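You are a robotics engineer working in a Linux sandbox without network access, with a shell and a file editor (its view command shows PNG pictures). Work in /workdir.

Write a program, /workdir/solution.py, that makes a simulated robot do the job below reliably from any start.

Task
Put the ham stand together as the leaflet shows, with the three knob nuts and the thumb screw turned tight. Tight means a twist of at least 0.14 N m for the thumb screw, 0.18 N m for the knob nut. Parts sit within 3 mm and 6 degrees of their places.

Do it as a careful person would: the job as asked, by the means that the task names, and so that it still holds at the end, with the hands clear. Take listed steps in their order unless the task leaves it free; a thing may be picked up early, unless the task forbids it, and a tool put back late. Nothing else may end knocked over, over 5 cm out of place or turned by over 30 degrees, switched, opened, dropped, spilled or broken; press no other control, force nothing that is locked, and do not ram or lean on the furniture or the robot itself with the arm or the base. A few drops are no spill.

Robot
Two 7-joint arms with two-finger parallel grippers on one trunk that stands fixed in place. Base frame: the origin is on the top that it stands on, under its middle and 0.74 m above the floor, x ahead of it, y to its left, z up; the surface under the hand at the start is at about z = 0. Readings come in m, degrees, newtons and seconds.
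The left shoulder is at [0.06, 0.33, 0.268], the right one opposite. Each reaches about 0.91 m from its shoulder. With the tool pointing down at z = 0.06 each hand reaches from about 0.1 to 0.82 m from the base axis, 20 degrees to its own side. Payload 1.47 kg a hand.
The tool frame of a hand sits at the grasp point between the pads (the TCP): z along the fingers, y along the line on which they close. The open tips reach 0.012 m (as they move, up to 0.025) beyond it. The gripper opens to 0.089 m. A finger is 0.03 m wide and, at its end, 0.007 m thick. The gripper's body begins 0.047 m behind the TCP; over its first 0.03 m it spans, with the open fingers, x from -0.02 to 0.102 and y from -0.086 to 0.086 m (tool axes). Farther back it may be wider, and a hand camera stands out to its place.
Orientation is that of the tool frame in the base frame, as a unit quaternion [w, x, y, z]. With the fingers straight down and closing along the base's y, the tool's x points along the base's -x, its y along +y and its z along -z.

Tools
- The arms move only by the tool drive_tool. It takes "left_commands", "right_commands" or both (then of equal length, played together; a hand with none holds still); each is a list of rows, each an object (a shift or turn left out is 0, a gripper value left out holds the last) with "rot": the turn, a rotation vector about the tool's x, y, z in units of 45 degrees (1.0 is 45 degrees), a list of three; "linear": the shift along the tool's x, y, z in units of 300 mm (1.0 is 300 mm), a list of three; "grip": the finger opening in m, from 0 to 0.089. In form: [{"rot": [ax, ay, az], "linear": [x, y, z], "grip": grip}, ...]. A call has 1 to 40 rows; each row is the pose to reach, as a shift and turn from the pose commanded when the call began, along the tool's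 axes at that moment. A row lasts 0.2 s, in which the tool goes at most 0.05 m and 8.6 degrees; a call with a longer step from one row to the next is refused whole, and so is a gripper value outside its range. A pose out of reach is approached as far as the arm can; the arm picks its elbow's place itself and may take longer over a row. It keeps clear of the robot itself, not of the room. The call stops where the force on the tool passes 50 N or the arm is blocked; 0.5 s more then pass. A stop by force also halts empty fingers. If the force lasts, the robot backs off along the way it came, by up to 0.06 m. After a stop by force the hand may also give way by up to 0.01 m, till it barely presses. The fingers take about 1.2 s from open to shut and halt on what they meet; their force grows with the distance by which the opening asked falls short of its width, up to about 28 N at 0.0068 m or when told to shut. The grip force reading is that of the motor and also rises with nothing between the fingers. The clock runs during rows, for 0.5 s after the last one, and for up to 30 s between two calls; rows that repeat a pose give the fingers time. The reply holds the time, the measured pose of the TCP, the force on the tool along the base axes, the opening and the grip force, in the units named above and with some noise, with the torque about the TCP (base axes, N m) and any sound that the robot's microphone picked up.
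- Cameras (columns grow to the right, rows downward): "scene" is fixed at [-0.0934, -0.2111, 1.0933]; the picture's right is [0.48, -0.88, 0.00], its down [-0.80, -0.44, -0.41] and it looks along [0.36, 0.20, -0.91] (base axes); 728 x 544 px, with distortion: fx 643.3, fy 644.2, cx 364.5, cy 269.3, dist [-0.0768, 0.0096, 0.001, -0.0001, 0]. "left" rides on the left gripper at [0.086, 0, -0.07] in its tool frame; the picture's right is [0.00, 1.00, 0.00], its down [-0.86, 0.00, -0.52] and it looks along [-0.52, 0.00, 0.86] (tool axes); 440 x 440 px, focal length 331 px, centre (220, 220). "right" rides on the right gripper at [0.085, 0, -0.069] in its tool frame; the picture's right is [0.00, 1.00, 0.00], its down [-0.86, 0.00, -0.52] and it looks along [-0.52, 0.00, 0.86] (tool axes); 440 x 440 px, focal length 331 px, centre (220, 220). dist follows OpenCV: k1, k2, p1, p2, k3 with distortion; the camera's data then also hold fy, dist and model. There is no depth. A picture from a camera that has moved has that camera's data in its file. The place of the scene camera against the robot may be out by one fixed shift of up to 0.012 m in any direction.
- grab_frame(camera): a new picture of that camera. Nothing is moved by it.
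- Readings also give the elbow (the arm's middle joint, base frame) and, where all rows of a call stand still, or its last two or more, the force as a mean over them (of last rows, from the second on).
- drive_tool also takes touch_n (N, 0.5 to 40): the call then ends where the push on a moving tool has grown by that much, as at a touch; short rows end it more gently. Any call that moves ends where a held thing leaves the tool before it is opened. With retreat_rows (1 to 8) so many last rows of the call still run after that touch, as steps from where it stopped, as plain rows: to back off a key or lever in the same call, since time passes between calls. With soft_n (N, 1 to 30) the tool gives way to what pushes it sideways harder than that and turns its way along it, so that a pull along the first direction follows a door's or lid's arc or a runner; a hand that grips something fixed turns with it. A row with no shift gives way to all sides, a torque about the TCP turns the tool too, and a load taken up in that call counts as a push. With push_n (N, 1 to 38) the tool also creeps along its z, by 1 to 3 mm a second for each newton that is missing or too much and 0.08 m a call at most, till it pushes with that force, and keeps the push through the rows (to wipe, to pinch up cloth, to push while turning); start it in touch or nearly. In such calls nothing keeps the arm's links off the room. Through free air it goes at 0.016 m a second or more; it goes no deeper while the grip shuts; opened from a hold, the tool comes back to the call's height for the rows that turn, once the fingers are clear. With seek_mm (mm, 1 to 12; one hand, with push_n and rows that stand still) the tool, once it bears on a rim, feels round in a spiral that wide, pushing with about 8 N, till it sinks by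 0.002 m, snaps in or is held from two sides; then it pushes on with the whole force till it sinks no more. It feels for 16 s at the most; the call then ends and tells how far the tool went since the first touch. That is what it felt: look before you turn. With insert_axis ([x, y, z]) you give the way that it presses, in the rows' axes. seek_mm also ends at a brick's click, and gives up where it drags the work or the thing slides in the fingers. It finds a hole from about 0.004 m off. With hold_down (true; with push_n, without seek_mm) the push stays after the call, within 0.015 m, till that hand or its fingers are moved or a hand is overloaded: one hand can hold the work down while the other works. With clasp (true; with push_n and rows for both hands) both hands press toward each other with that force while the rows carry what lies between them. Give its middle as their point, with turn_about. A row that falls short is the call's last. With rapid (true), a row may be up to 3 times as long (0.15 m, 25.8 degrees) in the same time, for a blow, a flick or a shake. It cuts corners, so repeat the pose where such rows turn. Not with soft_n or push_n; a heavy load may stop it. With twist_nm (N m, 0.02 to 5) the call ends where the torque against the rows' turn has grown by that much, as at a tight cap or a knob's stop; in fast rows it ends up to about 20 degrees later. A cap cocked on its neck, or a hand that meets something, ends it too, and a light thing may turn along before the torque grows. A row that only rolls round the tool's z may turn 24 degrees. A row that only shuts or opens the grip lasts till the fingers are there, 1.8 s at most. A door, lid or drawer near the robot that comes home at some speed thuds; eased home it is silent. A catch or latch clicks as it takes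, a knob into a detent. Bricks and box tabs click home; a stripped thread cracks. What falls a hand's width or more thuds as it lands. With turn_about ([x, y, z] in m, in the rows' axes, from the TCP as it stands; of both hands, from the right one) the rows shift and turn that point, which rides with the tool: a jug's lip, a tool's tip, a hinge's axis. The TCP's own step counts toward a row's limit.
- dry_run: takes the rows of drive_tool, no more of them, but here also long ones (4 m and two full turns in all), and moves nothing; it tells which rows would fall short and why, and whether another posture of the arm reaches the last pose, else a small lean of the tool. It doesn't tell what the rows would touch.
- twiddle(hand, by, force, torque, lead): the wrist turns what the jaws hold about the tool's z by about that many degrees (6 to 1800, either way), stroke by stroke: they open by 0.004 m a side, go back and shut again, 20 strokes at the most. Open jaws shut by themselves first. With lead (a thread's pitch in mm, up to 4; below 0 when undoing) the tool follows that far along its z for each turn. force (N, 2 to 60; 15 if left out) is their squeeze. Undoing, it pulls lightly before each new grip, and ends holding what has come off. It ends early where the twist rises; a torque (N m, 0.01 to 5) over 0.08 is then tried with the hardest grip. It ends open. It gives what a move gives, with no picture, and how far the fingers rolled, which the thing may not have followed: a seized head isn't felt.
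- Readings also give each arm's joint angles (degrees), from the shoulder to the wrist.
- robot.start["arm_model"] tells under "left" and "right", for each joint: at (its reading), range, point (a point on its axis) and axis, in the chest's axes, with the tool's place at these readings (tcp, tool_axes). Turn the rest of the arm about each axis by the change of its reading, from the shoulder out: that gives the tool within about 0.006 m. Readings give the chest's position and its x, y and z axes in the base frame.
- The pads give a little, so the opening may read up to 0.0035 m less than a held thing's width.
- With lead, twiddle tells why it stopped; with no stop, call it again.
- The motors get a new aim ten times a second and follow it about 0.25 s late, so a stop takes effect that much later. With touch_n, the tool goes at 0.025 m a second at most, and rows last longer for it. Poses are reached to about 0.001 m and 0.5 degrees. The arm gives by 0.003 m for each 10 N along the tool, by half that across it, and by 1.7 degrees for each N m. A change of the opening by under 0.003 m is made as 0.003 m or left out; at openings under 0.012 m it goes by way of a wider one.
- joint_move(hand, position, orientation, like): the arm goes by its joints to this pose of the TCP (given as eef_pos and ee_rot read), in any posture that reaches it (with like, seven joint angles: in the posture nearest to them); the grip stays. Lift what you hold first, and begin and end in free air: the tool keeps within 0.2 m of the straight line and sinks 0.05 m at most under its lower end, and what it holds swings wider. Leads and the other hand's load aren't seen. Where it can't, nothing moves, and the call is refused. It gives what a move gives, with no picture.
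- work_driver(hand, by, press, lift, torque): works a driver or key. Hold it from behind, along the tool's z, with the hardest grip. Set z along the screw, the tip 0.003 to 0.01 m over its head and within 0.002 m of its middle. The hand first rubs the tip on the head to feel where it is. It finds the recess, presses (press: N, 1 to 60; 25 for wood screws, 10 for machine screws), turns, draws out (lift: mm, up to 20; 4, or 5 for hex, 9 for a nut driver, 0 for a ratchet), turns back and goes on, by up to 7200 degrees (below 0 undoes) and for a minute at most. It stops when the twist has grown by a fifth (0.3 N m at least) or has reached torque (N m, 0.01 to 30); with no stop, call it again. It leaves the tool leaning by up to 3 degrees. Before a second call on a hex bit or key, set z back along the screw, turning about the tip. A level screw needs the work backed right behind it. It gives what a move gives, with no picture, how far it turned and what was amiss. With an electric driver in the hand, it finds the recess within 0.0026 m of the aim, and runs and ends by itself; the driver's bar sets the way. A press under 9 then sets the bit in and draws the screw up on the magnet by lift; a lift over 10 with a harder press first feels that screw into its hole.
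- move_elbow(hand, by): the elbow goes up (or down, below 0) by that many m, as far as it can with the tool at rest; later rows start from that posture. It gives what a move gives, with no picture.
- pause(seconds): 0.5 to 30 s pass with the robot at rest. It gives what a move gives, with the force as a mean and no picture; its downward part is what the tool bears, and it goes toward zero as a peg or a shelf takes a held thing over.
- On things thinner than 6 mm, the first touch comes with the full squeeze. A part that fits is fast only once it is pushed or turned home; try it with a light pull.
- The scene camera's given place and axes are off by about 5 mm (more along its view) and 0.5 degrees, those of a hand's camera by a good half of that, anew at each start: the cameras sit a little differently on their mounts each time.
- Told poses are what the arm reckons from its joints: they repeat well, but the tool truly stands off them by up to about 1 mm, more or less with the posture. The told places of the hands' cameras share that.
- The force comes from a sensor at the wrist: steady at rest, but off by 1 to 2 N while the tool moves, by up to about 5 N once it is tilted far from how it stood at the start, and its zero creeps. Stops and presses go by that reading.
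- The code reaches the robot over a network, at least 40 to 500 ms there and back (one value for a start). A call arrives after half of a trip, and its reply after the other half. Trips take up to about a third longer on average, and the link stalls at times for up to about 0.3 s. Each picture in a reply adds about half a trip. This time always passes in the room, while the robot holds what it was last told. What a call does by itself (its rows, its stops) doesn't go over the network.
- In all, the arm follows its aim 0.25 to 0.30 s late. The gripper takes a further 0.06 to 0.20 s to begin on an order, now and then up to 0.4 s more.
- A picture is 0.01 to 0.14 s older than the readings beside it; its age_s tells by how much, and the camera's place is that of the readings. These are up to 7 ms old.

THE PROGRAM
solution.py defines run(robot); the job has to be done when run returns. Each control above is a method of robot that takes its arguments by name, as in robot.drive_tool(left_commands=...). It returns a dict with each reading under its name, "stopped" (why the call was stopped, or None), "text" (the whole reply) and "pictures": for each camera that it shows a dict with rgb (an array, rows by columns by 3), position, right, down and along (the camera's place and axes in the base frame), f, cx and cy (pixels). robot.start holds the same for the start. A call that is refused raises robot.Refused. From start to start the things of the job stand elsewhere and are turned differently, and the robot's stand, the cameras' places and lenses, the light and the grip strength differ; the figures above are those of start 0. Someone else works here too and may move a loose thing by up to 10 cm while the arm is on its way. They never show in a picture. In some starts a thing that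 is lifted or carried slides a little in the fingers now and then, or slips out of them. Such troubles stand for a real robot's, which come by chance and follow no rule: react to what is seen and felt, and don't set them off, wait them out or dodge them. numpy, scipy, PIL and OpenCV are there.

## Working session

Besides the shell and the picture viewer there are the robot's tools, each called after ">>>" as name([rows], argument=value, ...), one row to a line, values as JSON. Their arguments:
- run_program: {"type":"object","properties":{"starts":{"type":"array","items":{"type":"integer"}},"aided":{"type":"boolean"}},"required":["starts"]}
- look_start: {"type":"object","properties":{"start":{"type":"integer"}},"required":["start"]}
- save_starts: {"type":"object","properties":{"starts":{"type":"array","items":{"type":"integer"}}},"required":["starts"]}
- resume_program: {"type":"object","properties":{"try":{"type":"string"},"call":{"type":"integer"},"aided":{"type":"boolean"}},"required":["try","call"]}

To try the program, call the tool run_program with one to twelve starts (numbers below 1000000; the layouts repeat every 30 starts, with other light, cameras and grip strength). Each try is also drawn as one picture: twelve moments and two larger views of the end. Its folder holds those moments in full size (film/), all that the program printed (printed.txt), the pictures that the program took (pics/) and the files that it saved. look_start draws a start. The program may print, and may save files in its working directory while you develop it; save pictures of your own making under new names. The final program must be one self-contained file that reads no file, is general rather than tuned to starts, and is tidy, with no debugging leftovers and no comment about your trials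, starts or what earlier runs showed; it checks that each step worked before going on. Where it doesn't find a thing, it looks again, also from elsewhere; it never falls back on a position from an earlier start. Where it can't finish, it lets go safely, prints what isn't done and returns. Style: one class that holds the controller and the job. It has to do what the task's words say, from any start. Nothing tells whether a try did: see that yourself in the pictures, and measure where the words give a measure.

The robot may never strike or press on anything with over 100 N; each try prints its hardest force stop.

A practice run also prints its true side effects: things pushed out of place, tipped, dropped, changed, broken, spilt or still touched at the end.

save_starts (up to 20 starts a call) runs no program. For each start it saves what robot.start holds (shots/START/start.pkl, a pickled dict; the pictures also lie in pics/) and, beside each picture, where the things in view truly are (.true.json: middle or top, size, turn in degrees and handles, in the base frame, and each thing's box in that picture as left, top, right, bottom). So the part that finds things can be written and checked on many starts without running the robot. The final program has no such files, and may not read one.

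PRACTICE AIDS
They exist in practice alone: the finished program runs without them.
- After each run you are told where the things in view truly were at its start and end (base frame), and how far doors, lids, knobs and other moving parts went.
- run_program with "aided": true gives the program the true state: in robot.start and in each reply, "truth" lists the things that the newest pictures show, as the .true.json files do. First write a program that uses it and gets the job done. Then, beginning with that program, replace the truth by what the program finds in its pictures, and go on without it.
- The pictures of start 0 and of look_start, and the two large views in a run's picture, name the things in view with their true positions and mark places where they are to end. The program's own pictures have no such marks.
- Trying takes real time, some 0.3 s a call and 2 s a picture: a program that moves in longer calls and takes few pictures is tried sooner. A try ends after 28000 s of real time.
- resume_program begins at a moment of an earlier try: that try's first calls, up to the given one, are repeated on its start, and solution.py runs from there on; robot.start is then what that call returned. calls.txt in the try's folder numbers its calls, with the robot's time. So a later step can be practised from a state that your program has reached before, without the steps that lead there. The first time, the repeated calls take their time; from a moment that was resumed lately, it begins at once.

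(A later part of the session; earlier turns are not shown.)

```bash
cd /workdir && cat src/b_shapes.py dev/debug.py dev/build.sh dev/sm.py dev/ed.py
```

```text
# ----------------------------------------------------------------------------------------- shapes

def oblong(width, length, x=0.0, y=0.0):
    return np.array([[-1, -1], [1, -1], [1, 1], [-1, 1]]) * (width / 2, length / 2) + (x, y)


def circle(diameter, x=0.0, y=0.0, sides=12, lobe=0.0):
    angle = np.arange(sides) * 2 * np.pi / sides
    radius = diameter / 2 - lobe * np.cos(6 * angle)
    return np.c_[x + radius * np.cos(angle), y + radius * np.sin(angle)]


def level(outline, z):
    return np.c_[outline, np.full(len(outline), z)] * MM


def lofted(layers, place=EYE, seen=True, plain=True):
    """A convex solid through level outlines, each with its height.

    seen tells whether its edges show as modelled, plain whether it has the thing's main colour.
    """
    rings = np.array([moved(place, level(outline, z)) for outline, z in layers])
    ahead, up = np.roll(rings, -1, 1), np.broadcast_to(place[:3, 2], rings[:1].shape)
    sides = unit(np.cross((ahead - rings)[:-1], np.diff(rings, axis=0)))
    around = np.concatenate([-up, sides, up])
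    edges = [*zip(*(one.reshape(-1, 3) for one in (rings, ahead, around[:-1], around[1:]))),
             *zip(*(one.reshape(-1, 3) for one in (rings[:-1], rings[1:], np.roll(sides, 1, 1), sides)))]
    outlines = [*np.stack([rings[:-1], ahead[:-1], ahead[1:], rings[1:]], 2).reshape(-1, 4, 3), rings[0], rings[-1]]
    normals = [*sides.reshape(-1, 3), -up[0, 0], up[0, 0]]
    return Record(corners=np.vstack(rings), edges=edges if seen else [],
                  planes=np.array([[*normal, -normal @ outline[0]] for outline, normal in zip(outlines, normals)]),
                  faces=[(outline, normal, plain) for outline, normal in zip(outlines, normals)])


def prism(outline, low, high, top=None, place=EYE, seen=True, plain=True):
    return lofted([(outline, low), (outline if top is None else top, high)], place, seen, plain)


def mark(outline, z, facing=1):
    """The edges of a figure on a level face, such as the mouth of a hole."""
    points, normal = level(outline, z), np.array([0.0, 0.0, facing])
    return [(points[k - 1], points[k], normal, normal) for k in range(len(points))]


def holes(places, low, high):
    rims = [circle(diameter, x, y) for diameter, x, y in places]
    return [edge for rim in rims for edge in mark(rim, high) + mark(rim, low, -1)]


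def depth_outside(planes, points):
    """How far each point lies outside each convex solid (below 0: inside)."""
    flat = planes.reshape(-1, 4)
    return (points @ flat[:, :3].T + flat[:, 3]).reshape(len(points), *planes.shape[:2]).max(2)


def shape(colour, solids, marks=(), rests=((0, 0, -1),), turns=1, spacing=5.0):
    """A thing made of convex solids.

    rests are the directions that can point down when it lies loose; turns is how often it looks
    alike in one turn about its z. Its edges are kept as samples: point, direction, the normals of
    the two faces, the length stood for, and whether the edge shows only as a contour.
    """
    most = max(len(solid.planes) for solid in solids)
    planes = np.array([np.resize(solid.planes, (most, 4)) for solid in solids])
    samples = []
    for start, end, one, other in [edge for solid in solids for edge in solid.edges] + list(marks):
        length = np.linalg.norm(end - start)
        count = max(1, round(length / (spacing * MM)))
        for along in (np.arange(count) + 0.5) / count:
            samples.append(np.r_[start + along * (end - start), unit(end - start), one, other,
                                 length / count, one is not other and one @ other > 0.8])
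    samples = np.array(samples)
    for own, other in ((samples[:, 6:9], samples[:, 9:12]), (samples[:, 9:12], samples[:, 6:9])):
        inward = unit((own * other).sum(1, keepdims=True) * own - other)
        probes = samples[:, :3] + 0.2 * MM * own + 0.4 * MM * inward
        samples[depth_outside(planes, probes).min(1) < 0, 12] = 0
    samples = samples[samples[:, 12] > 0]
    corners = np.vstack([solid.corners for solid in solids])
    middle = (corners.min(0) + corners.max(0)) / 2
    hull = ConvexHull(corners).equations
    lying = []
    for down in rests:
        face = hull[np.argmax(hull[:, :3] @ unit(np.array(down, float)))]
        across = unit(np.eye(3)[np.argmin(np.abs(face[:2]) + (0, 1e-3))])
        across = unit(across - face[:3] * (across @ face[:3]))
        pose = inverse(frame([across, np.cross(-face[:3], across), -face[:3]], middle))
        lying.append(shift(z=-moved(pose, corners)[:, 2].min()) @ pose)
    rings, normals, plain = zip(*[face for solid in solids for face in solid.faces])
    return Record(colour=colour, solids=[solid.corners for solid in solids], planes=planes, edges=samples,
                  corners=corners, middle=middle, radius=np.linalg.norm(corners - middle, axis=1).max(),
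                  rings=np.vstack(rings), ends=np.cumsum([0] + [len(ring) for ring in rings]),
                  centres=np.array([ring.mean(0) for ring in rings]), normals=np.array(normals),
                  plain=np.array(plain), rests=lying, turns=turns)


def pin(diameter, length, plain=True):
    """A round pin whose lower end is tapered."""
    return [prism(circle(diameter - 2.5), 0, 2, circle(diameter), seen=False, plain=plain),
            prism(circle(diameter), 2, length, plain=plain)]


ACROSS = frame([(0, 1, 0), (0, 0, 1), (1, 0, 0)], (0, 0, 0))  # outlines in y and z, drawn out along x


def hoop_shape():
    outer, inner = circle(78.2, 0, 69.5, 24), circle(70.0, 0, 69.5, 24)
    ring = [prism(np.array([outer[k - 1], outer[k], inner[k], inner[k - 1]]), -11, 11, place=ACROSS)
            for k in range(24)]
    return shape("black", ring + [prism(oblong(22, 26), 104.5, 114), prism(oblong(22, 26), 26, 34.5),
                                  prism(oblong(14, 14), 0, 26)],
                 mark(circle(8.2), 114), [(1, 0, 0)], turns=2)


def cradle_shape():
    wing = np.array([[14.6, 26], [49.6, 58], [46.9, 61], [13.1, 30]])
    base = np.array([[-14.6, 26], [14.6, 26], [13.1, 30], [-13.1, 30]])
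    sheet = [prism(part, -22, 22, place=ACROSS) for part in (wing, base, wing[::-1] * (-1, 1))]
    return shape("mirror", sheet + [prism(circle(24), 19, 26)] + pin(12, 19),
                 rests=[(0, 0, -1), (0, 1, -0.8), (1, 0, 0), (0, 0, 1)], turns=2)


def dish_shape():
    outer, inner = oblong(55.6, 109.6), oblong(51, 105)
    walls = [prism(np.array([outer[k - 1], outer[k], inner[k], inner[k - 1]]), 2, 24) for k in range(4)]
    return shape("mirror", walls + [prism(outer, 0, 2)], rests=[(0, 0, -1), (0, 0, 1), (0, 1, 0)], turns=2, spacing=7)


def knob(low, high, across, lobe=1.14, inset=2.64, bevel=1.6):
    """A six-lobed head with a bevelled top; only its round core hides what lies behind it."""
    side = circle(across, sides=36, lobe=lobe)
    head = lofted([(side, low), (side, high - bevel), (side * (1 - inset / across), high)])
    head.planes = prism(circle(across - inset - 2 * lobe), low, high).planes
    return head


STUDS = ((-135, -60), (-135, 60), (40, 0))
LEAN = shift(y=-0.095) @ turn(x=-30)
SHAPES = {
    "board": shape("wood", [prism(oblong(380, 170), 0, 26)]
                   + [prism(circle(8, x, y, 6), 26, top, seen=False)
                      for (x, y), top in zip(STUDS + ((80, 0),), (43, 43, 58, 39))],
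                   mark(oblong(58.3, 112.3, -45), 26), spacing=8),
    "leaflet": shape("grey", [prism(oblong(420, 4), 0, 303, place=LEAN),
                               prism(oblong(420, 190), 0, 1, seen=False)], spacing=15),
    "rack": shape("orange", [prism(oblong(170, 60), 0, 32)], turns=2, spacing=8),
    "tray": shape("orange", [prism(oblong(200, 60), 0, 24)], mark(circle(14, 35), 24) + mark(circle(10, -70), 24),
                  spacing=8),
    "column": shape("black", [prism(oblong(50, 156), 0, 5), prism(oblong(30, 30), 5, 85)],
                    holes([(8.8, 0, -60), (8.8, 0, 60)], 0, 5) + mark(oblong(23, 23), 85) + mark(oblong(30.2, 30.2), 5),
                    [(0, 0, -1), (1, 0, 0.13), (0, 1, 0.8)], turns=2),
    "block": shape("brown", [prism(oblong(150, 50), 0, 20)], holes([(9, -50, 0), (9, -10, 0), (13, 45, 0)], 0, 20),
                   [(0, 0, -1), (0, 1, 0)]),
    "cradle": cradle_shape(),
    "arm": shape("mirror", [prism(oblong(22, 22), 0, 125)], mark(oblong(15, 15), 125) + mark(oblong(15, 15), 0, -1),
                 [(0, 0, -1), (1, 0, 0)], turns=4, spacing=4),
    "hoop": hoop_shape(),
    "dish": dish_shape(),
    "nut": shape("black", [knob(7.4, 19, 29.7), prism(circle(17), 0, 7.4, plain=False)], holes([(8.8, 0, 0)], 0, 19),
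                 [(0, 0, -1), (0, 0, 1), (0, 1, 0)], turns=6),
    "screw": shape("red", [knob(26, 38, 31.5), prism(circle(16), 19, 26, plain=False)] + pin(8, 19, plain=False),
                   rests=[(0, 0, -1), (0, 1, -0.5), (0, 1, 0), (0, 0, 1)], turns=6),
    "pole": shape("black", [prism(circle(96), 0, 85), prism(oblong(175, 60, -23), 85, 120),
                            prism(circle(40, -15), 120, 900, circle(40, -230))], spacing=50),
    "mount": shape("grey", [prism(circle(132), 0, 15), prism(circle(100), 15, 150), prism(circle(125), 150, 330),
                            prism(oblong(50, 60, -65), 15, 60)], spacing=50),
    "limb": shape("grey", [prism(circle(160), 300, 620, circle(170, 130)), prism(oblong(500, 160, 370), 470, 680)], spacing=50),
}


def thing_at(kind, pose, sunk=0.0):
    """A thing of the room. sunk is how deep it stands in a socket."""
    return Record(kind=kind, shape=SHAPES[kind], pose=pose, sunk=sunk, lost=False)


def finger_reach(width):
    """How far the fingertips stand beyond the TCP at this opening."""
    return math.sqrt(0.055 ** 2 - (width / 2 - 0.009) ** 2) - 0.0299


def knuckle(width):
    """Where the outer knuckle's elbow is, as the tool's y and z."""
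    return np.interp(width, (0, 0.031, 0.089), (0.045, 0.056, 0.077)), np.interp(width, (0, 0.031, 0.089), (-0.04, -0.046, -0.069))


@functools.lru_cache(maxsize=64)
def finger_shape(width):
    """Both fingers in the tool frame, with the edges that the hand's own camera sees against the room."""
    inner, tip = width / 2 / MM, finger_reach(width) / MM
    outline = np.array([[(-14, -0.2, -33), (-14, -0.2, -6)], [(-10, -0.2, -1.75), (9, -0.2, -1.75)],
                        [(14.3, 2.8, -0.7), (14.3, 5.6, -0.7)], [(15, 7.7, -16), (15, 7.7, -4)]]) + (0, inner, tip)
    seen = unit(np.array([1.0, 0.0, -1.0]))
    solids = []
    for side in (EYE, turn(z=180)):
        solids += [prism(oblong(28, 7.6, 0, inner + 3.7), tip - 39, tip - 1.6, place=side, seen=False),
                   prism(oblong(30, 16, 0, inner + 9), tip - 48, tip - 5, oblong(18, 10, 0, inner + 6), side, seen=False),
                   prism(oblong(30, 5.5, 0, inner + 4.9), tip - 39, tip - 0.7, place=side, seen=False),
                   prism(oblong(34, 50, 0, knuckle(width)[0] / MM - 15), tip - 72, tip - 41, oblong(32, 17, 0, inner + 10.5),
                         side, seen=False)]
    return shape("black", solids, [(*line * (MM, side * MM, MM), seen, seen) for line in outline for side in (1, -1)], spacing=1.5)


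# ===== development logging =====
import pickle, time, traceback, sys
KINDS={'ham stand board':'board','column':'column','square arm':'arm','hoop':'hoop','cradle block':'block','swivel cradle':'cradle','drip dish':'dish','knob nut':'nut','thumb screw':'screw','leaflet':'leaflet'}
class Spy:
    def __init__(s,r): s._r=r; s.start=r.start; s.Refused=r.Refused; s.n=0; s.f=open('dbg.txt','w'); s.truth=[]; s.t0=time.time()
    def say(s,*a): print(*a,file=s.f,flush=True)
    def __getattr__(s,name):
        f=getattr(s._r,name)
        def g(**kw):
            s.n+=1
            try: o=f(**kw)
            except s.Refused as e: s.say(s.n,name,'REFUSED',e); raise
            if name=='grab_frame': s.truth=o.get('truth') or []; s.say(s.n,'pic',kw['camera']); return o
            h=s.job.hand; who=[]; fr=sys._getframe()
            while fr:
                if fr.f_code.co_name in('feel','fingers','travel','move','park','strokes','tighten','set_in','grasp','release','put_down','make_room','screw_down','pick') and fr.f_code.co_name not in who: who.append(fr.f_code.co_name)
                fr=fr.f_back
            rows=kw.get(h+'_commands',[]); opt={k:(v if not isinstance(v,float) else round(v,2)) for k,v in kw.items() if k in('touch_n','push_n','seek_mm','twist_nm','soft_n')}
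            extra={k:v for k,v in o.items() if not k.startswith(('left_','right_','chest','text','truth','pic','stopped','time_s')) and 'joints allow' not in k}
            s.say(s.n,f"{o['time_s']:.0f}s",name[:5],'<'.join(who[:2]),h[0],len(rows),opt or '',np.round(np.array(o[h+'_eef_pos'])*1000,1).tolist(),'y%.1f'%heading(Rotation.from_quat(np.roll(o[h+'_ee_rot'],-1)).as_matrix()),'F',o.get(h+'_mean force',o[h+'_contact_force']),'T',o[h+'_torque'],'w',o[h+'_width'],o[h+'_gripper_force'],'j',[round(a) for a in o[h+'_joint angles'][1:4]],(o['stopped'] or '').replace('; the commanded pose is now the measured one',''),extra or '')
            return o
        return g
class Debug(HamStand):
    def __init__(s,r):
        super().__init__(Spy(r)); s.robot.job=s; s.say=s.robot.say; s.fits=[]; s.views={}
    def look(s):
        v=super().look(); v.n=s.robot.n; v.truth=s.robot.truth; return v
    def err(s,kind,pose):
        sh=SHAPES[kind]; p=moved(pose,sh.corners); c=moved(pose,sh.middle)
        T=[t for t in s.robot.truth if KINDS.get(t['name'])==kind]
        if not T: return ''
        t=min(T,key=lambda t:math.dist(t['centre'],c)); m=360/sh.turns
        return 'err %s yaw%.0f tilt %.0f/%s'%(np.round((c-t['centre'])*1000,1).tolist(),(heading(pose)-t['yaw']+m/2)%m-m/2,math.degrees(math.acos(min(1,pose[2,2]))),t['tilt'])
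    def sighted(s,thing,views,unsure,wider,pivot=None):
        fs=[fitted(thing,views,s.things(),one,pivot) for one in(unsure,wider)]
        pose=super().sighted(thing,views,unsure,wider,pivot)
        d=lambda p:'%s %.1fd'%(np.round((moved(p,thing.shape.middle)-moved(thing.pose,thing.shape.middle))*1000,1).tolist(),apart(p,thing.pose)[1])
        s.say('   fit',len(s.fits),thing.kind,'held' if pivot is not None else '','%.2f/%.2f L%.0f'%(fs[0].support,fs[1].support,fs[0].length),*(['NONE'] if pose is None else [d(pose),s.err(thing.kind,pose)]))
        for v in views: s.views[v.n]=dict(hand=[h for h in HANDS if s.cameras[h] is v.camera][0],told=v.told,tool=v.tool,focal=v.focal,centre=v.centre,error=v.camera.error,table=v.camera.table,width=v.width,held=[(r.kind,r.pose) for r in v.riders[1:]])
        s.fits.append(dict(kind=thing.kind,prior=thing.pose,pose=pose,views=[v.n for v in views],others=[(t.kind,t.pose) for t in s.things(thing)],unsure=unsure,wider=wider,pivot=pivot,truth=s.robot.truth,near=fs[0].pose,far=fs[1].pose))
        return pose
    def take_stock(s,views):
        t=time.process_time(); ok=super().take_stock(views); s.robot.truth=[t for v in views for t in v.truth]
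        s.say('STOCK',ok,'cpu %.1f'%(time.process_time()-t))
        for t in s.things()[3:]: s.say('   ',t.kind,np.round(t.pose[:3,3]*1000,1).tolist(),'%.0f'%heading(t.pose),'%.2f'%getattr(t,'support',0),s.err(t.kind,t.pose))
        return ok
    def advance(s,step):
        s.say('== STEP',step.name,'after call',s.robot.n)
        try: return super().advance(step)
        except RuntimeError as e: s.say('!! TROUBLE',e); raise
        finally: pickle.dump((s.views,s.fits),open('fits.pkl','wb'))
    def mount(s,step):
        if s.mounted and step.on not in s.mounted: return True
        ok=super().mount(step)
        if not ok:
            s.say('!!!! FAILED',step.name); print('FAILED',step.name)
            if s.held: s.put_back()
        return True
    def grasp(s,part,plan):
        s.say('-- grasp',part.kind,plan.hand,'lean %.0f > %.0f'%(lean(part.pose@plan.grip.pose),lean(plan.pose@plan.grip.pose)),'w',plan.grip.width); super().grasp(part,plan)
    def above(s,step):
        a=super().above(step); off=inverse(s.seat(step))@s.held.pose
        if getattr(s,'_n',0)!=s.robot.n: s._n=s.robot.n; s.say('   above',np.round(off[:3,3]*1000,1).tolist())
        return a
    def misfit(s,step):
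        m=super().misfit(step); off=inverse(s.seat(step))@s.mounted[step.name].pose; s.say('   misfit',step.name,np.round(off[:3,3]*1000,1).tolist(),'%.1f'%m[1]); return m
    def tighten(s,*a):
        r=super().tighten(*a); s.say('   tighten %.3f'%r); return r
_new_view=new_view
def new_view(picture,camera,position,width):
    v=_new_view(picture,camera,position,width); v.width=width; return v
def run(robot):
    job=Debug(robot)
    try: job.work()
    except Exception: job.say(traceback.format_exc()); print(traceback.format_exc()[-600:])
    job.say('END',job.state['time_s'],'wall',round(time.time()-job.robot.t0))
TRIES=6
#!/bin/bash
cd /workdir
python3 - "$@" <<'P'
import sys
t='\n\n'.join(open(f'/workdir/src/{n}.py').read().strip('\n')+'\n' for n in('a_geometry','b_shapes','c_vision','d_arms','e_job'))
for extra in sys.argv[1:]: t+=open(f'/workdir/dev/{extra}.py').read()
open('/workdir/solution.py','w').write(t); compile(t,'solution.py','exec'); print(len(t.splitlines()),'lines')
P
# compact summary of a try: no stroke lines
import sys,re
for d in sys.argv[2:]:
    pat=sys.argv[1]; on=False; print('#####',d)
    for l in open(f'/workdir/runs/{d}/dbg.txt'):
        l=l.rstrip()
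        if l.startswith('== STEP'): on=bool(re.search(pat,l))
        if not on or re.match(r'\d+ pic',l) or re.search('strokes|tighten',l): continue
        l=re.sub(r'stopped in row (\d+) \(\w+ hand\): ',r'STOP\1 ',l).replace('the force on the tool changed by as much as was asked','touch')
        l=re.sub(r"; the commanded pose.*?(\{|$)",r' \1',l); l=re.sub(r"\{'stops so far.*",'',l); l=re.sub(r"\{'\w+ hand out of reach, approached as far as the arm can': ",'SHORT ',l)
        l=re.sub(r' T \[.*?\]','',l).replace(', ',' ').replace('drive ','').replace("'",'')
        print(l[:250])
def sub(name,*pairs):
    p=f'/workdir/src/{name}.py'; s=open(p).read()
    for a,b in zip(pairs[::2],pairs[1::2]):
        assert s.count(a)==1,(s.count(a),a)
        s=s.replace(a,b)
    open(p,'w').write(s)
def span(name,a,b,new):
    p=f'/workdir/src/{name}.py'; s=open(p).read(); assert s.count(a)==1,(s.count(a),a); i=s.index(a); j=s.index(b,i+1) if b else len(s)
    open(p,'w').write(s[:i]+new+s[j:])
```

```bash
cd /workdir && cat src/c_vision.py
```

```text
# ----------------------------------------------------------------------------------------- seeing

# Log red / green, log blue / green and a range of log brightness, all against the table's green.
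PALETTE = (("green", 0.0, 0.0, -0.9, 0.5), ("black", 0.19, 0.24, -4.0, -0.45), ("black", 0.08, 0.08, -4.0, -1.15),
           ("grey", 0.21, 0.21, -0.25, 2.0), ("wood", 0.43, -0.09, 0.05, 1.0), ("orange", 0.51, -0.1, -1.5, -0.15),
           ("brown", 0.51, 0.03, -1.5, -0.35), ("red", 0.85, 0.2, -1.5, 0.5))
ALIKE = {"mirror": {"grey": 1.0}, "grey": {"grey": 1.0, "wood": 0.6, "orange": 0.6, "brown": 0.6, "black": 0.6},
         "wood": {"wood": 1.0, "orange": 0.6}, "orange": {"orange": 1.0, "wood": 0.7, "brown": 0.7},
         "brown": {"brown": 1.0, "orange": 0.8}, "black": {"black": 1.0}, "red": {"red": 1.0}}
FAINT = 0.016  # the step in felt brightness that counts as half an edge
CELL = 0.004  # of the map of the table
CORNER = np.array([-0.2, -1.0])
CELLS = (275, 500)


def spread(x, y, z, about_x, about_y, about_z):
    """How unsure a pose is, from millimetres and degrees."""
    return np.r_[np.array([x, y, z]) * MM, np.radians([about_x, about_y, about_z])]


def log_light(rgb):
    return np.log(cv2.GaussianBlur(rgb.astype(np.float32), (0, 0), 0.8) + 5)


def table_light(views):
    """The log colour of the table, which is the greenest fifth of these views."""
    light = np.vstack([log_light(view.rgb).reshape(-1, 3)[::7] for view in views])
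    green = light @ (-1, 2, -1)
    return np.median(light[green > np.percentile(green, 80)], 0)


def colour_shares(view):
    """For each colour of the palette, how likely each pixel has it."""
    light = log_light(view.rgb) - view.camera.table
    red, blue, bright = np.minimum(light[..., 0] - light[..., 1], 0.85), light[..., 2] - light[..., 1], light.mean(2)
    misfits = np.array([((red - a) ** 2 + (blue - b) ** 2) / 0.06 ** 2 + (bright - np.clip(bright, low, high)) ** 2 / 0.1 ** 2
                        for _, a, b, low, high in PALETTE])
    odds = np.exp((misfits.min(0) - misfits) / 2)
    shares = {}
    for (colour, *_), share in zip(PALETTE, odds / odds.sum(0)):
        shares[colour] = shares.get(colour, 0) + share
    return shares


def eye_pose(view):
    return view.told @ view.camera.error


def projected(view, points):
    """The pixels of these points, and their depths."""
    seen = moved(inverse(eye_pose(view)), points)
    return seen[..., :2] / np.maximum(seen[..., 2:], 0.01) * view.focal + view.centre, seen[..., 2]


def flattened(view, picture, corner, cell, size, height):
    """A picture of this view laid onto the level plane at a height; columns run along x, rows along y."""
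    plane = inverse(eye_pose(view)) @ [[cell, 0, corner[0]], [0, cell, corner[1]], [0, 0, height], [0, 0, 1]]
    lens = np.array([[view.focal, 0, view.centre[0]], [0, view.focal, view.centre[1]], [0, 0, 1]])
    flat = cv2.warpPerspective(picture, lens @ plane[:3], size, flags=cv2.INTER_LINEAR | cv2.WARP_INVERSE_MAP)
    flat[plane[2, 0] * np.arange(size[0]) + plane[2, 1] * np.arange(size[1])[:, None] + plane[2, 2] < 0.01] = 0
    return flat


def silhouette(view, things, margin):
    """The pixels that these things cover."""
    mask = np.zeros(view.rgb.shape[:2], np.uint8)
    for thing in things:
        for corners in thing.shape.solids:
            pixels, depth = projected(view, moved(thing.pose, corners))
            if depth.min() > 0:
                cv2.fillConvexPoly(mask, cv2.convexHull(np.round(pixels).astype(np.int32)), 1)
    return cv2.dilate(mask, np.ones((2 * margin + 1,) * 2)) > 0


def table_map(views):
    """Which cells of the map show the bare table in these views."""
    green = sum(flattened(view, colour_shares(view)["green"], CORNER, CELL, CELLS, 0.0) > 0.7 for view in views)
    return cv2.morphologyEx((green > 0).astype(np.uint8), cv2.MORPH_OPEN, np.ones((7, 7)))


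def table_outline(bare):
    """The convex outline of the table, from the large patches of its map."""
    _, labels, stats, _ = cv2.connectedComponentsWithStats(bare)
    large = 1 + np.flatnonzero(stats[1:, cv2.CC_STAT_AREA] > 0.1 * stats[1:, cv2.CC_STAT_AREA].max())
    return cv2.convexHull(cv2.findNonZero(np.isin(labels, large).astype(np.uint8)))[:, 0] * CELL + CORNER


def evidence(view, colour, known, outline):
    """For each pixel: what it says for a thing of this colour, what it says just beside one, and whether it counts."""
    eye = eye_pose(view)
    rows, columns = np.indices(view.rgb.shape[:2])
    rays = np.dstack([columns - view.centre[0], rows - view.centre[1], np.full(rows.shape, view.focal)]) @ eye[:3, :3].T
    ground = (eye[:2, 3] + rays[..., :2] * eye[2, 3] / np.maximum(-rays[..., 2:], 1e-3) - CORNER) / CELL
    table = cv2.fillConvexPoly(np.zeros(CELLS[::-1], np.uint8), np.round((outline - CORNER) / CELL).astype(np.int32), 1)
    counts = cv2.remap(table, ground.astype(np.float32), None, cv2.INTER_NEAREST) > 0
    bearers = [thing for thing in known if thing.kind in ("board", "rack", "tray")]
    counts &= ~silhouette(view, [thing for thing in known if thing.kind not in ("board", "rack", "tray")] + view.riders, 2)
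    own = sum(share * view.colours[name] for name, share in ALIKE[colour].items())
    bare = view.colours["green"]
    for thing in bearers:
        wooden = silhouette(view, [thing], 2) * sum(view.colours[name] for name in ("wood", "orange", "brown"))
        if colour == "brown" and thing.kind == "board":
            wooden = wooden * (1 - view.colours["brown"])
        own, bare = own * (1 - wooden), np.maximum(bare, wooden)
    near = cv2.dilate(own, np.ones((3, 3)))
    return (np.dstack([1.3 * near - 0.7 * bare * (1 - near) - 0.3, -own, np.ones(own.shape)]) * counts[..., None]).astype(np.float32)


def likely_spots(model, views, clues, count):
    """The spots of the table where the views agree best on the colour of this thing."""
    maps = sum(flattened(view, clue, CORNER, CELL, CELLS, min(model.middle[2], 0.02)) for view, clue in zip(views, clues))
    own = cv2.GaussianBlur(-maps[..., 1] / np.maximum(maps[..., 2], 1), (0, 0), 0.3 * model.radius / CELL)
    rows, columns = np.nonzero((own == cv2.dilate(own, np.ones((7, 7)))) & (own > 0.015))
    best = np.argsort(-own[rows, columns])[:count]
    return np.c_[columns[best], rows[best]] * CELL + CORNER


def painted(model, pose, eye, corner, cell, size, height):
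    """The thing as the eye sees it against a level plane: 2 where its colour shows, 1 where another may."""
    points = moved(pose, model.rings) - eye
    flat = eye[:2] + points[:, :2] * (eye[2] - height) / np.maximum(-points[:, 2:], 0.01)
    pixels = np.round((flat - corner) / cell * 8).astype(np.int32)
    sights, normals = moved(pose, model.centres) - eye, model.normals @ pose[:3, :3].T
    facing = (unit(sights) * normals).sum(1)
    plain = model.plain
    if model.colour == "mirror":
        plain = unit(sights)[:, 2] - 2 * facing * normals[:, 2] > -0.3
    picture = np.zeros((size, size), np.uint8)
    for face in np.argsort(-np.linalg.norm(sights, axis=1)):
        if facing[face] < 0:
            cv2.fillPoly(picture, [pixels[model.ends[face]:model.ends[face + 1]]], 1 + int(plain[face]), shift=3)
    return picture


def matched(model, poses, span, views, clues):
    """The one of these poses, shifted by up to span, whose picture agrees best with the views.

    area is how much of it the views show, share how far they bear that out (1 at best).
    """
    centre = moved(poses[0], model.middle)
    cell = max(1.3 * MM, model.radius / 22)
    half, play = round(1.35 * model.radius / cell) + 4, round(span / cell)
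    corner, size = centre[:2] - half * cell, fft.next_fast_len(2 * (half + play) + 1, True)
    flats = np.array([flattened(view, clue, corner - play * cell, cell, (size, size), centre[2])
                      for view, clue in zip(views, clues)]).transpose(0, 3, 1, 2)
    used = np.argsort(-flats[:, 2].sum((1, 2)))[:3]
    eyes, spectra = [eye_pose(views[k])[:3, 3] for k in used], fft.rfft2(flats[used, :2])
    best, most = Record(pose=poses[0], area=0.0, share=0.0), 0.0
    for pose in poses:
        pictures = [painted(model, pose, eye, corner, cell, 2 * half + 1, centre[2]) for eye in eyes]
        patterns = np.array([[picture == 2, (cv2.dilate(picture, np.ones((7, 7))) > 0) & (picture == 0)]
                             for picture in pictures], np.float32)
        gains = fft.irfft2((spectra * fft.rfft2(patterns, (size, size)).conj()).sum((0, 1)), (size, size))
        _, gain, _, (column, row) = cv2.minMaxLoc(gains[:2 * play + 1, :2 * play + 1])
        if gain > most:
            shown = flats[used, 2, row:row + 2 * half + 1, column:column + 2 * half + 1] * patterns[:, 0]
            area, most = max(shown.sum(), 0.6 * patterns[0, 0].sum(), 1), gain
            best = Record(pose=shift((column - play) * cell, (row - play) * cell) @ pose, area=area, share=gain / area)
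    return best


def resting_matches(model, spot, floor, views, clues):
    """For each way that the thing can rest, the best match near a spot."""
    found = []
    for way, rest in enumerate(model.rests):
        yaws = np.arange(0, 360 / (model.turns if way == 0 else 1), 15)
        match = matched(model, [shift(*spot, floor) @ turn(z=yaw) @ rest for yaw in yaws],
                        0.012 + 0.6 * model.radius, views, clues)
        if match.share > 0.1:
            middle = moved(match.pose, model.middle)
            found.append(matched(model, [swung(match.pose, middle, yaw) for yaw in range(-9, 10, 3)],
                                 0.004 + 0.15 * model.radius, views, clues))
            found[-1].usual = way == 0
    return found


def hidden(points, eye, things):
    """Which points have one of the things between them and the eye."""
    covered = np.zeros(len(points), bool)
    sights = unit(points - eye)
    for thing in things:
        offset = moved(thing.pose, thing.shape.middle) - eye
        near = np.flatnonzero(np.linalg.norm(np.cross(sights, offset), axis=1) < thing.shape.radius)
        planes = thing.shape.planes
        local = inverse(thing.pose)
        start = moved(local, points[near]) @ planes[..., :3].transpose(0, 2, 1) + planes[:, None, :, 3] + 0.3 * MM
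        end = (planes[..., :3] @ moved(local, eye) + planes[..., 3] + 0.3 * MM)[:, None]
        crossing = start / np.where(start == end, 1e-12, start - end)
        enter = np.where(start > 0, np.where(end > 0, 2, crossing), 0).max(2)
        leave = np.where(end > 0, crossing, 1).min(2)
        covered[near] |= (enter < leave).any(0)
    return covered


def edge_samples(view, thing, others, reach):
    """The thing's edges that this view should show, each with the edges that lie across it in the picture."""
    eye = eye_pose(view)
    edges = thing.shape.edges
    sights = moved(inverse(thing.pose), eye[:3, 3]) - edges[:, :3]
    one, other = (sights * edges[:, 6:9]).sum(1) > 0, (sights * edges[:, 9:12]).sum(1) > 0
    points = moved(thing.pose, edges[:, :3])
    pixels, depth = projected(view, points)
    shown = np.where(edges[:, 13] > 0, one ^ other, one | other) & (depth > 0.02)
    shown &= ((pixels > 3) & (pixels < np.array(view.rgb.shape[1::-1]) - 4)).all(1)
    shown[shown] = ~hidden(points[shown], eye[:3, 3], [thing] + [other for other in others if other is not thing])
    if not shown.any():
        return None
    edges, points, pixels, depth, contour = edges[shown], points[shown], pixels[shown], depth[shown], (one ^ other)[shown]
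    slopes = (view.focal * eye[:3, :2].T - (pixels - view.centre)[..., None] * eye[:3, 2]) / depth[:, None, None]
    along = (slopes @ (edges[:, 3:6] @ thing.pose[:3, :3].T)[..., None])[..., 0]
    across = unit(along)[:, ::-1] * (-1, 1)
    offsets = np.arange(-reach - 1, reach + 1.1, 0.5)
    line = pixels[:, None] + offsets[:, None] * across[:, None]
    light = sum(cv2.remap(view.light, (line + step * unit(along)[:, None]).astype(np.float32), None, cv2.INTER_CUBIC,
                          borderMode=cv2.BORDER_REPLICATE) for step in (-1.5, 0, 1.5)).clip(0) / 3
    change, felt = (np.linalg.norm(profile[:, 2:] - profile[:, :-2], axis=2) for profile in (light, light ** 0.23))
    before, peak, after = change[:, :-2], change[:, 1:-1], change[:, 2:]
    strength = np.where((peak > before) & (peak >= after), 1 - FAINT ** 2 / (felt[:, 1:-1] ** 2 + FAINT ** 2), 0)
    places = offsets[2:-2] + 0.25 * np.clip((after - before) / np.maximum(2 * peak - before - after, 1e-9), -2, 2)
    best = np.argsort(-strength, axis=1)[:, :3 + reach // 3]
    return Record(points=points, slopes=(across[:, None] @ slopes)[:, 0], contour=contour,
                  lengths=np.linalg.norm(along, axis=1) * edges[:, 12],
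                  places=np.take_along_axis(places, best, 1), strengths=np.take_along_axis(strength, best, 1))


def joined(samples):
    return Record(**{name: np.concatenate([vars(sample)[name] for sample in samples]) for name in vars(samples[0])})


def levers(samples, pivot):
    """How far each sample moves across its edge, in pixels, for a small shift and turn of this frame."""
    return np.hstack([samples.slopes @ pivot[:3, :3], np.cross(samples.points - pivot[:3, 3], samples.slopes) @ pivot[:3, :3]])


def stepped(step):
    return shift(*step[:3]) @ turn(*np.degrees(step[3:]))


def best_step(samples, lever, unsure, step, starts, widths):
    """The step, out from these starts, that lays the samples best on the picture's edges without straying far."""
    weights = samples.lengths * np.where(samples.contour, 0.25, 0.15)
    every = np.arange(len(weights))
    limit = math.ceil(np.abs(samples.places).max() + 2 * widths[0])
    offsets = np.arange(-limit, limit + 0.1, 0.25)
    for width in widths:
        pulls = samples.strengths[:, None] * np.exp(-0.5 * ((offsets[:, None] - samples.places[:, None]) / width) ** 2)
        aims, pulls = np.take_along_axis(samples.places, pulls.argmax(2), 1), pulls.max(2) * weights[:, None]
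        for repeat in range(4):
            cells = np.clip(np.round(((starts - step) @ lever.T + limit) * 4).astype(int), 0, len(offsets) - 1)
            merit = pulls[every, cells].sum(1) - 0.5 * ((starts / unsure) ** 2).sum(1)
            kept = np.argsort(-merit)[:40]
            starts, cells = starts[kept], cells[kept]
            if repeat < 3:
                pulled = lever.T * (pulls[every, cells] / width ** 2)[:, None]
                starts = np.linalg.solve(pulled @ lever + np.diag(unsure ** -2),
                                         pulled @ (aims[every, cells] + lever @ step)[..., None])[..., 0]
    return starts[0]


def fitted(thing, views, others, unsure, pivot=None):
    """The thing's pose by its edges. unsure is along and about the pivot's axes: upright ones at its foot if none.

    support is the share of its edges that the pictures show there, length how many pixels of them are in view.
    """
    if pivot is None:
        pivot = shift(*moved(thing.pose, thing.shape.middle)[:2], moved(thing.pose, thing.shape.corners)[:, 2].min())
    trial = Record(**{**vars(thing), "support": 0.0, "length": 0.0})
    nearest = min(np.linalg.norm(moved(thing.pose, thing.shape.middle) - view.told[:3, 3]) for view in views)
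    stray = (unsure[:3].max() + 0.5 * unsure[3:].max() * thing.shape.radius) * views[0].focal / nearest
    step, chance = np.zeros(6), np.random.default_rng(0)
    for reach, count in ((int(np.clip(2.5 * stray, 4, 45)), 1500), (6, 1), (3, 1), (3, 0)):
        samples = [edge_samples(view, trial, [other for other in [*others, *view.riders] if other is not thing], reach)
                   for view in views]
        if not any(samples):
            return trial
        samples = joined([sample for sample in samples if sample])
        if count:
            starts = step + chance.normal(size=(count, 6)) * unsure * np.linspace(0, 1.4, count)[:, None]
            step = best_step(samples, levers(samples, pivot @ shift(*step[:3])), unsure, step, starts,
                             np.geomspace(max(reach / 6, 1.0), 0.8, 2 + reach // 15))
            trial.pose = pivot @ stepped(step) @ inverse(pivot) @ thing.pose
    weights = samples.lengths * np.where(samples.contour, 1.0, 0.6)
    trial.length = weights.sum()
    trial.support = weights @ (samples.strengths * np.exp(-0.5 * samples.places ** 2)).max(1) / trial.length
    return trial


def calibrate(views, things):
    """Finds how a camera really sits on its hand, from its fingers and from things that several of its views show."""
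    camera, fingers = views[0].camera, views[0].riders[0]
    seen = fitted(fingers, views[:1], [], spread(3, 3, 3, 0.01, 0.01, 0.01), fingers.pose).pose
    camera.error = inverse(views[0].told) @ fingers.pose @ inverse(seen) @ eye_pose(views[0])
    things = [Record(shape=thing.shape, pose=thing.pose) for thing in things]
    unsure = np.concatenate([spread(3, 3, 3, 0.25, 0.25, 0.25)] + [spread(5, 5, 0.5, 0.1, 0.1, 2)] * len(things))
    done = np.zeros(len(unsure))
    for reach in (9, 5, 3):
        parts, rows = [], []
        for view in views:
            shown = [*things, view.riders[0]]
            for k, thing in enumerate(shown):
                samples = edge_samples(view, thing, shown, reach)
                if samples:
                    lever = np.zeros((len(samples.points), len(shown) + 1, 6))
                    lever[:, 0], lever[:, 1 + k] = -levers(samples, eye_pose(view)), levers(samples, thing.pose)
                    parts.append(samples)
                    rows.append(lever[:, :-1].reshape(len(lever), -1))
        total = best_step(joined(parts), np.vstack(rows), unsure, done, done[None], (reach / 2.5, reach / 4))
        steps, done = (total - done).reshape(-1, 6), total
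        camera.error = camera.error @ stepped(steps[0])
        for thing, step in zip(things, steps[1:]):
            thing.pose = thing.pose @ stepped(step)


def picture_pose(picture):
    return frame([picture["right"], picture["down"], picture["along"]], picture["position"])


def new_view(picture, camera, position, width):
    """A hand camera's picture, taken with the TCP at this position. Its riders are what goes along with the hand."""
    tool = picture_pose(picture) @ inverse(camera.mount)
    tool[:3, 3] = position
    light = cv2.GaussianBlur((picture["rgb"].astype(np.float32) / 255) ** 2.2, (0, 0), 0.6)
    return Record(rgb=picture["rgb"], light=light, colours=None, camera=camera, told=tool @ camera.mount,
                  focal=picture["f"], centre=np.array([picture["cx"], picture["cy"]]) - 0.5,
                  tool=tool, riders=[Record(shape=finger_shape(round(width, 4)), pose=tool)])


def floor_at(spot, known):
    """The height of what would bear a loose thing at this spot."""
    for thing in known:
        if thing.kind == "board" and depth_outside(thing.shape.planes, moved(inverse(thing.pose), np.array([[*spot, 0.01]]))).min() < 0:
            return 0.026
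    return 0.0


def settled(thing, known, tolerance):
    """The nearest pose in which the thing rests on what is under it, if that is within a tolerance; else its own."""
    middle = moved(thing.pose, thing.shape.middle)
    spins = [turn(z=360 * k / thing.shape.turns) for k in range(thing.shape.turns)]
    rest = max((rest @ spin for rest in thing.shape.rests for spin in spins), key=lambda one: one[2, :3] @ thing.pose[2, :3])
    level = turn(z=heading(thing.pose @ inverse(rest))) @ rest
    pose = shift(*(middle - moved(level, thing.shape.middle))[:2], floor_at(middle[:2], known)) @ level
    return pose if np.abs(moved(pose - thing.pose, thing.shape.corners)).max() < tolerance else thing.pose


def searched(kind, views, known, outline):
    """The best match for a thing of this kind among what the known things leave unexplained, or None."""
    model = SHAPES[kind]
    for view in views:
        view.colours = view.colours or colour_shares(view)
    clues = [evidence(view, model.colour, known, outline) for view in views]
    spots = [resting_matches(model, spot, floor_at(spot, known), views, clues) for spot in likely_spots(model, views, clues, 4)]
    spots = sorted(filter(None, spots), key=lambda matches: -max(match.share for match in matches))
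    found = []
    for matches in spots[:2]:
        fits = []
        for match, flip in itertools.product(matches, (0, 180) if kind in ("board", "block", "tray") else (0,)):
            guess = thing_at(kind, swung(match.pose, moved(match.pose, model.middle), flip))
            loose = 2 + 30 * model.radius
            fit = fitted(guess, views, known, spread(loose, loose, 1.5, 0.5, 0.5, 4))
            fit.pose = settled(fit, known, 1.0)
            fits.append(Record(**vars(fit), area=match.area, share=match.share, usual=match.usual))
        area, length = max(1, *[fit.area for fit in fits]), max(1, *[fit.length for fit in fits])
        found.append(max(fits, key=lambda fit: fit.share * fit.area / area + 2 * (fit.support - 0.5) * fit.length / length
                         + 0.2 * fit.usual))
    return max((fit for fit in found if fit.share + fit.support > 1.1), key=lambda fit: fit.share + fit.support, default=None)
```

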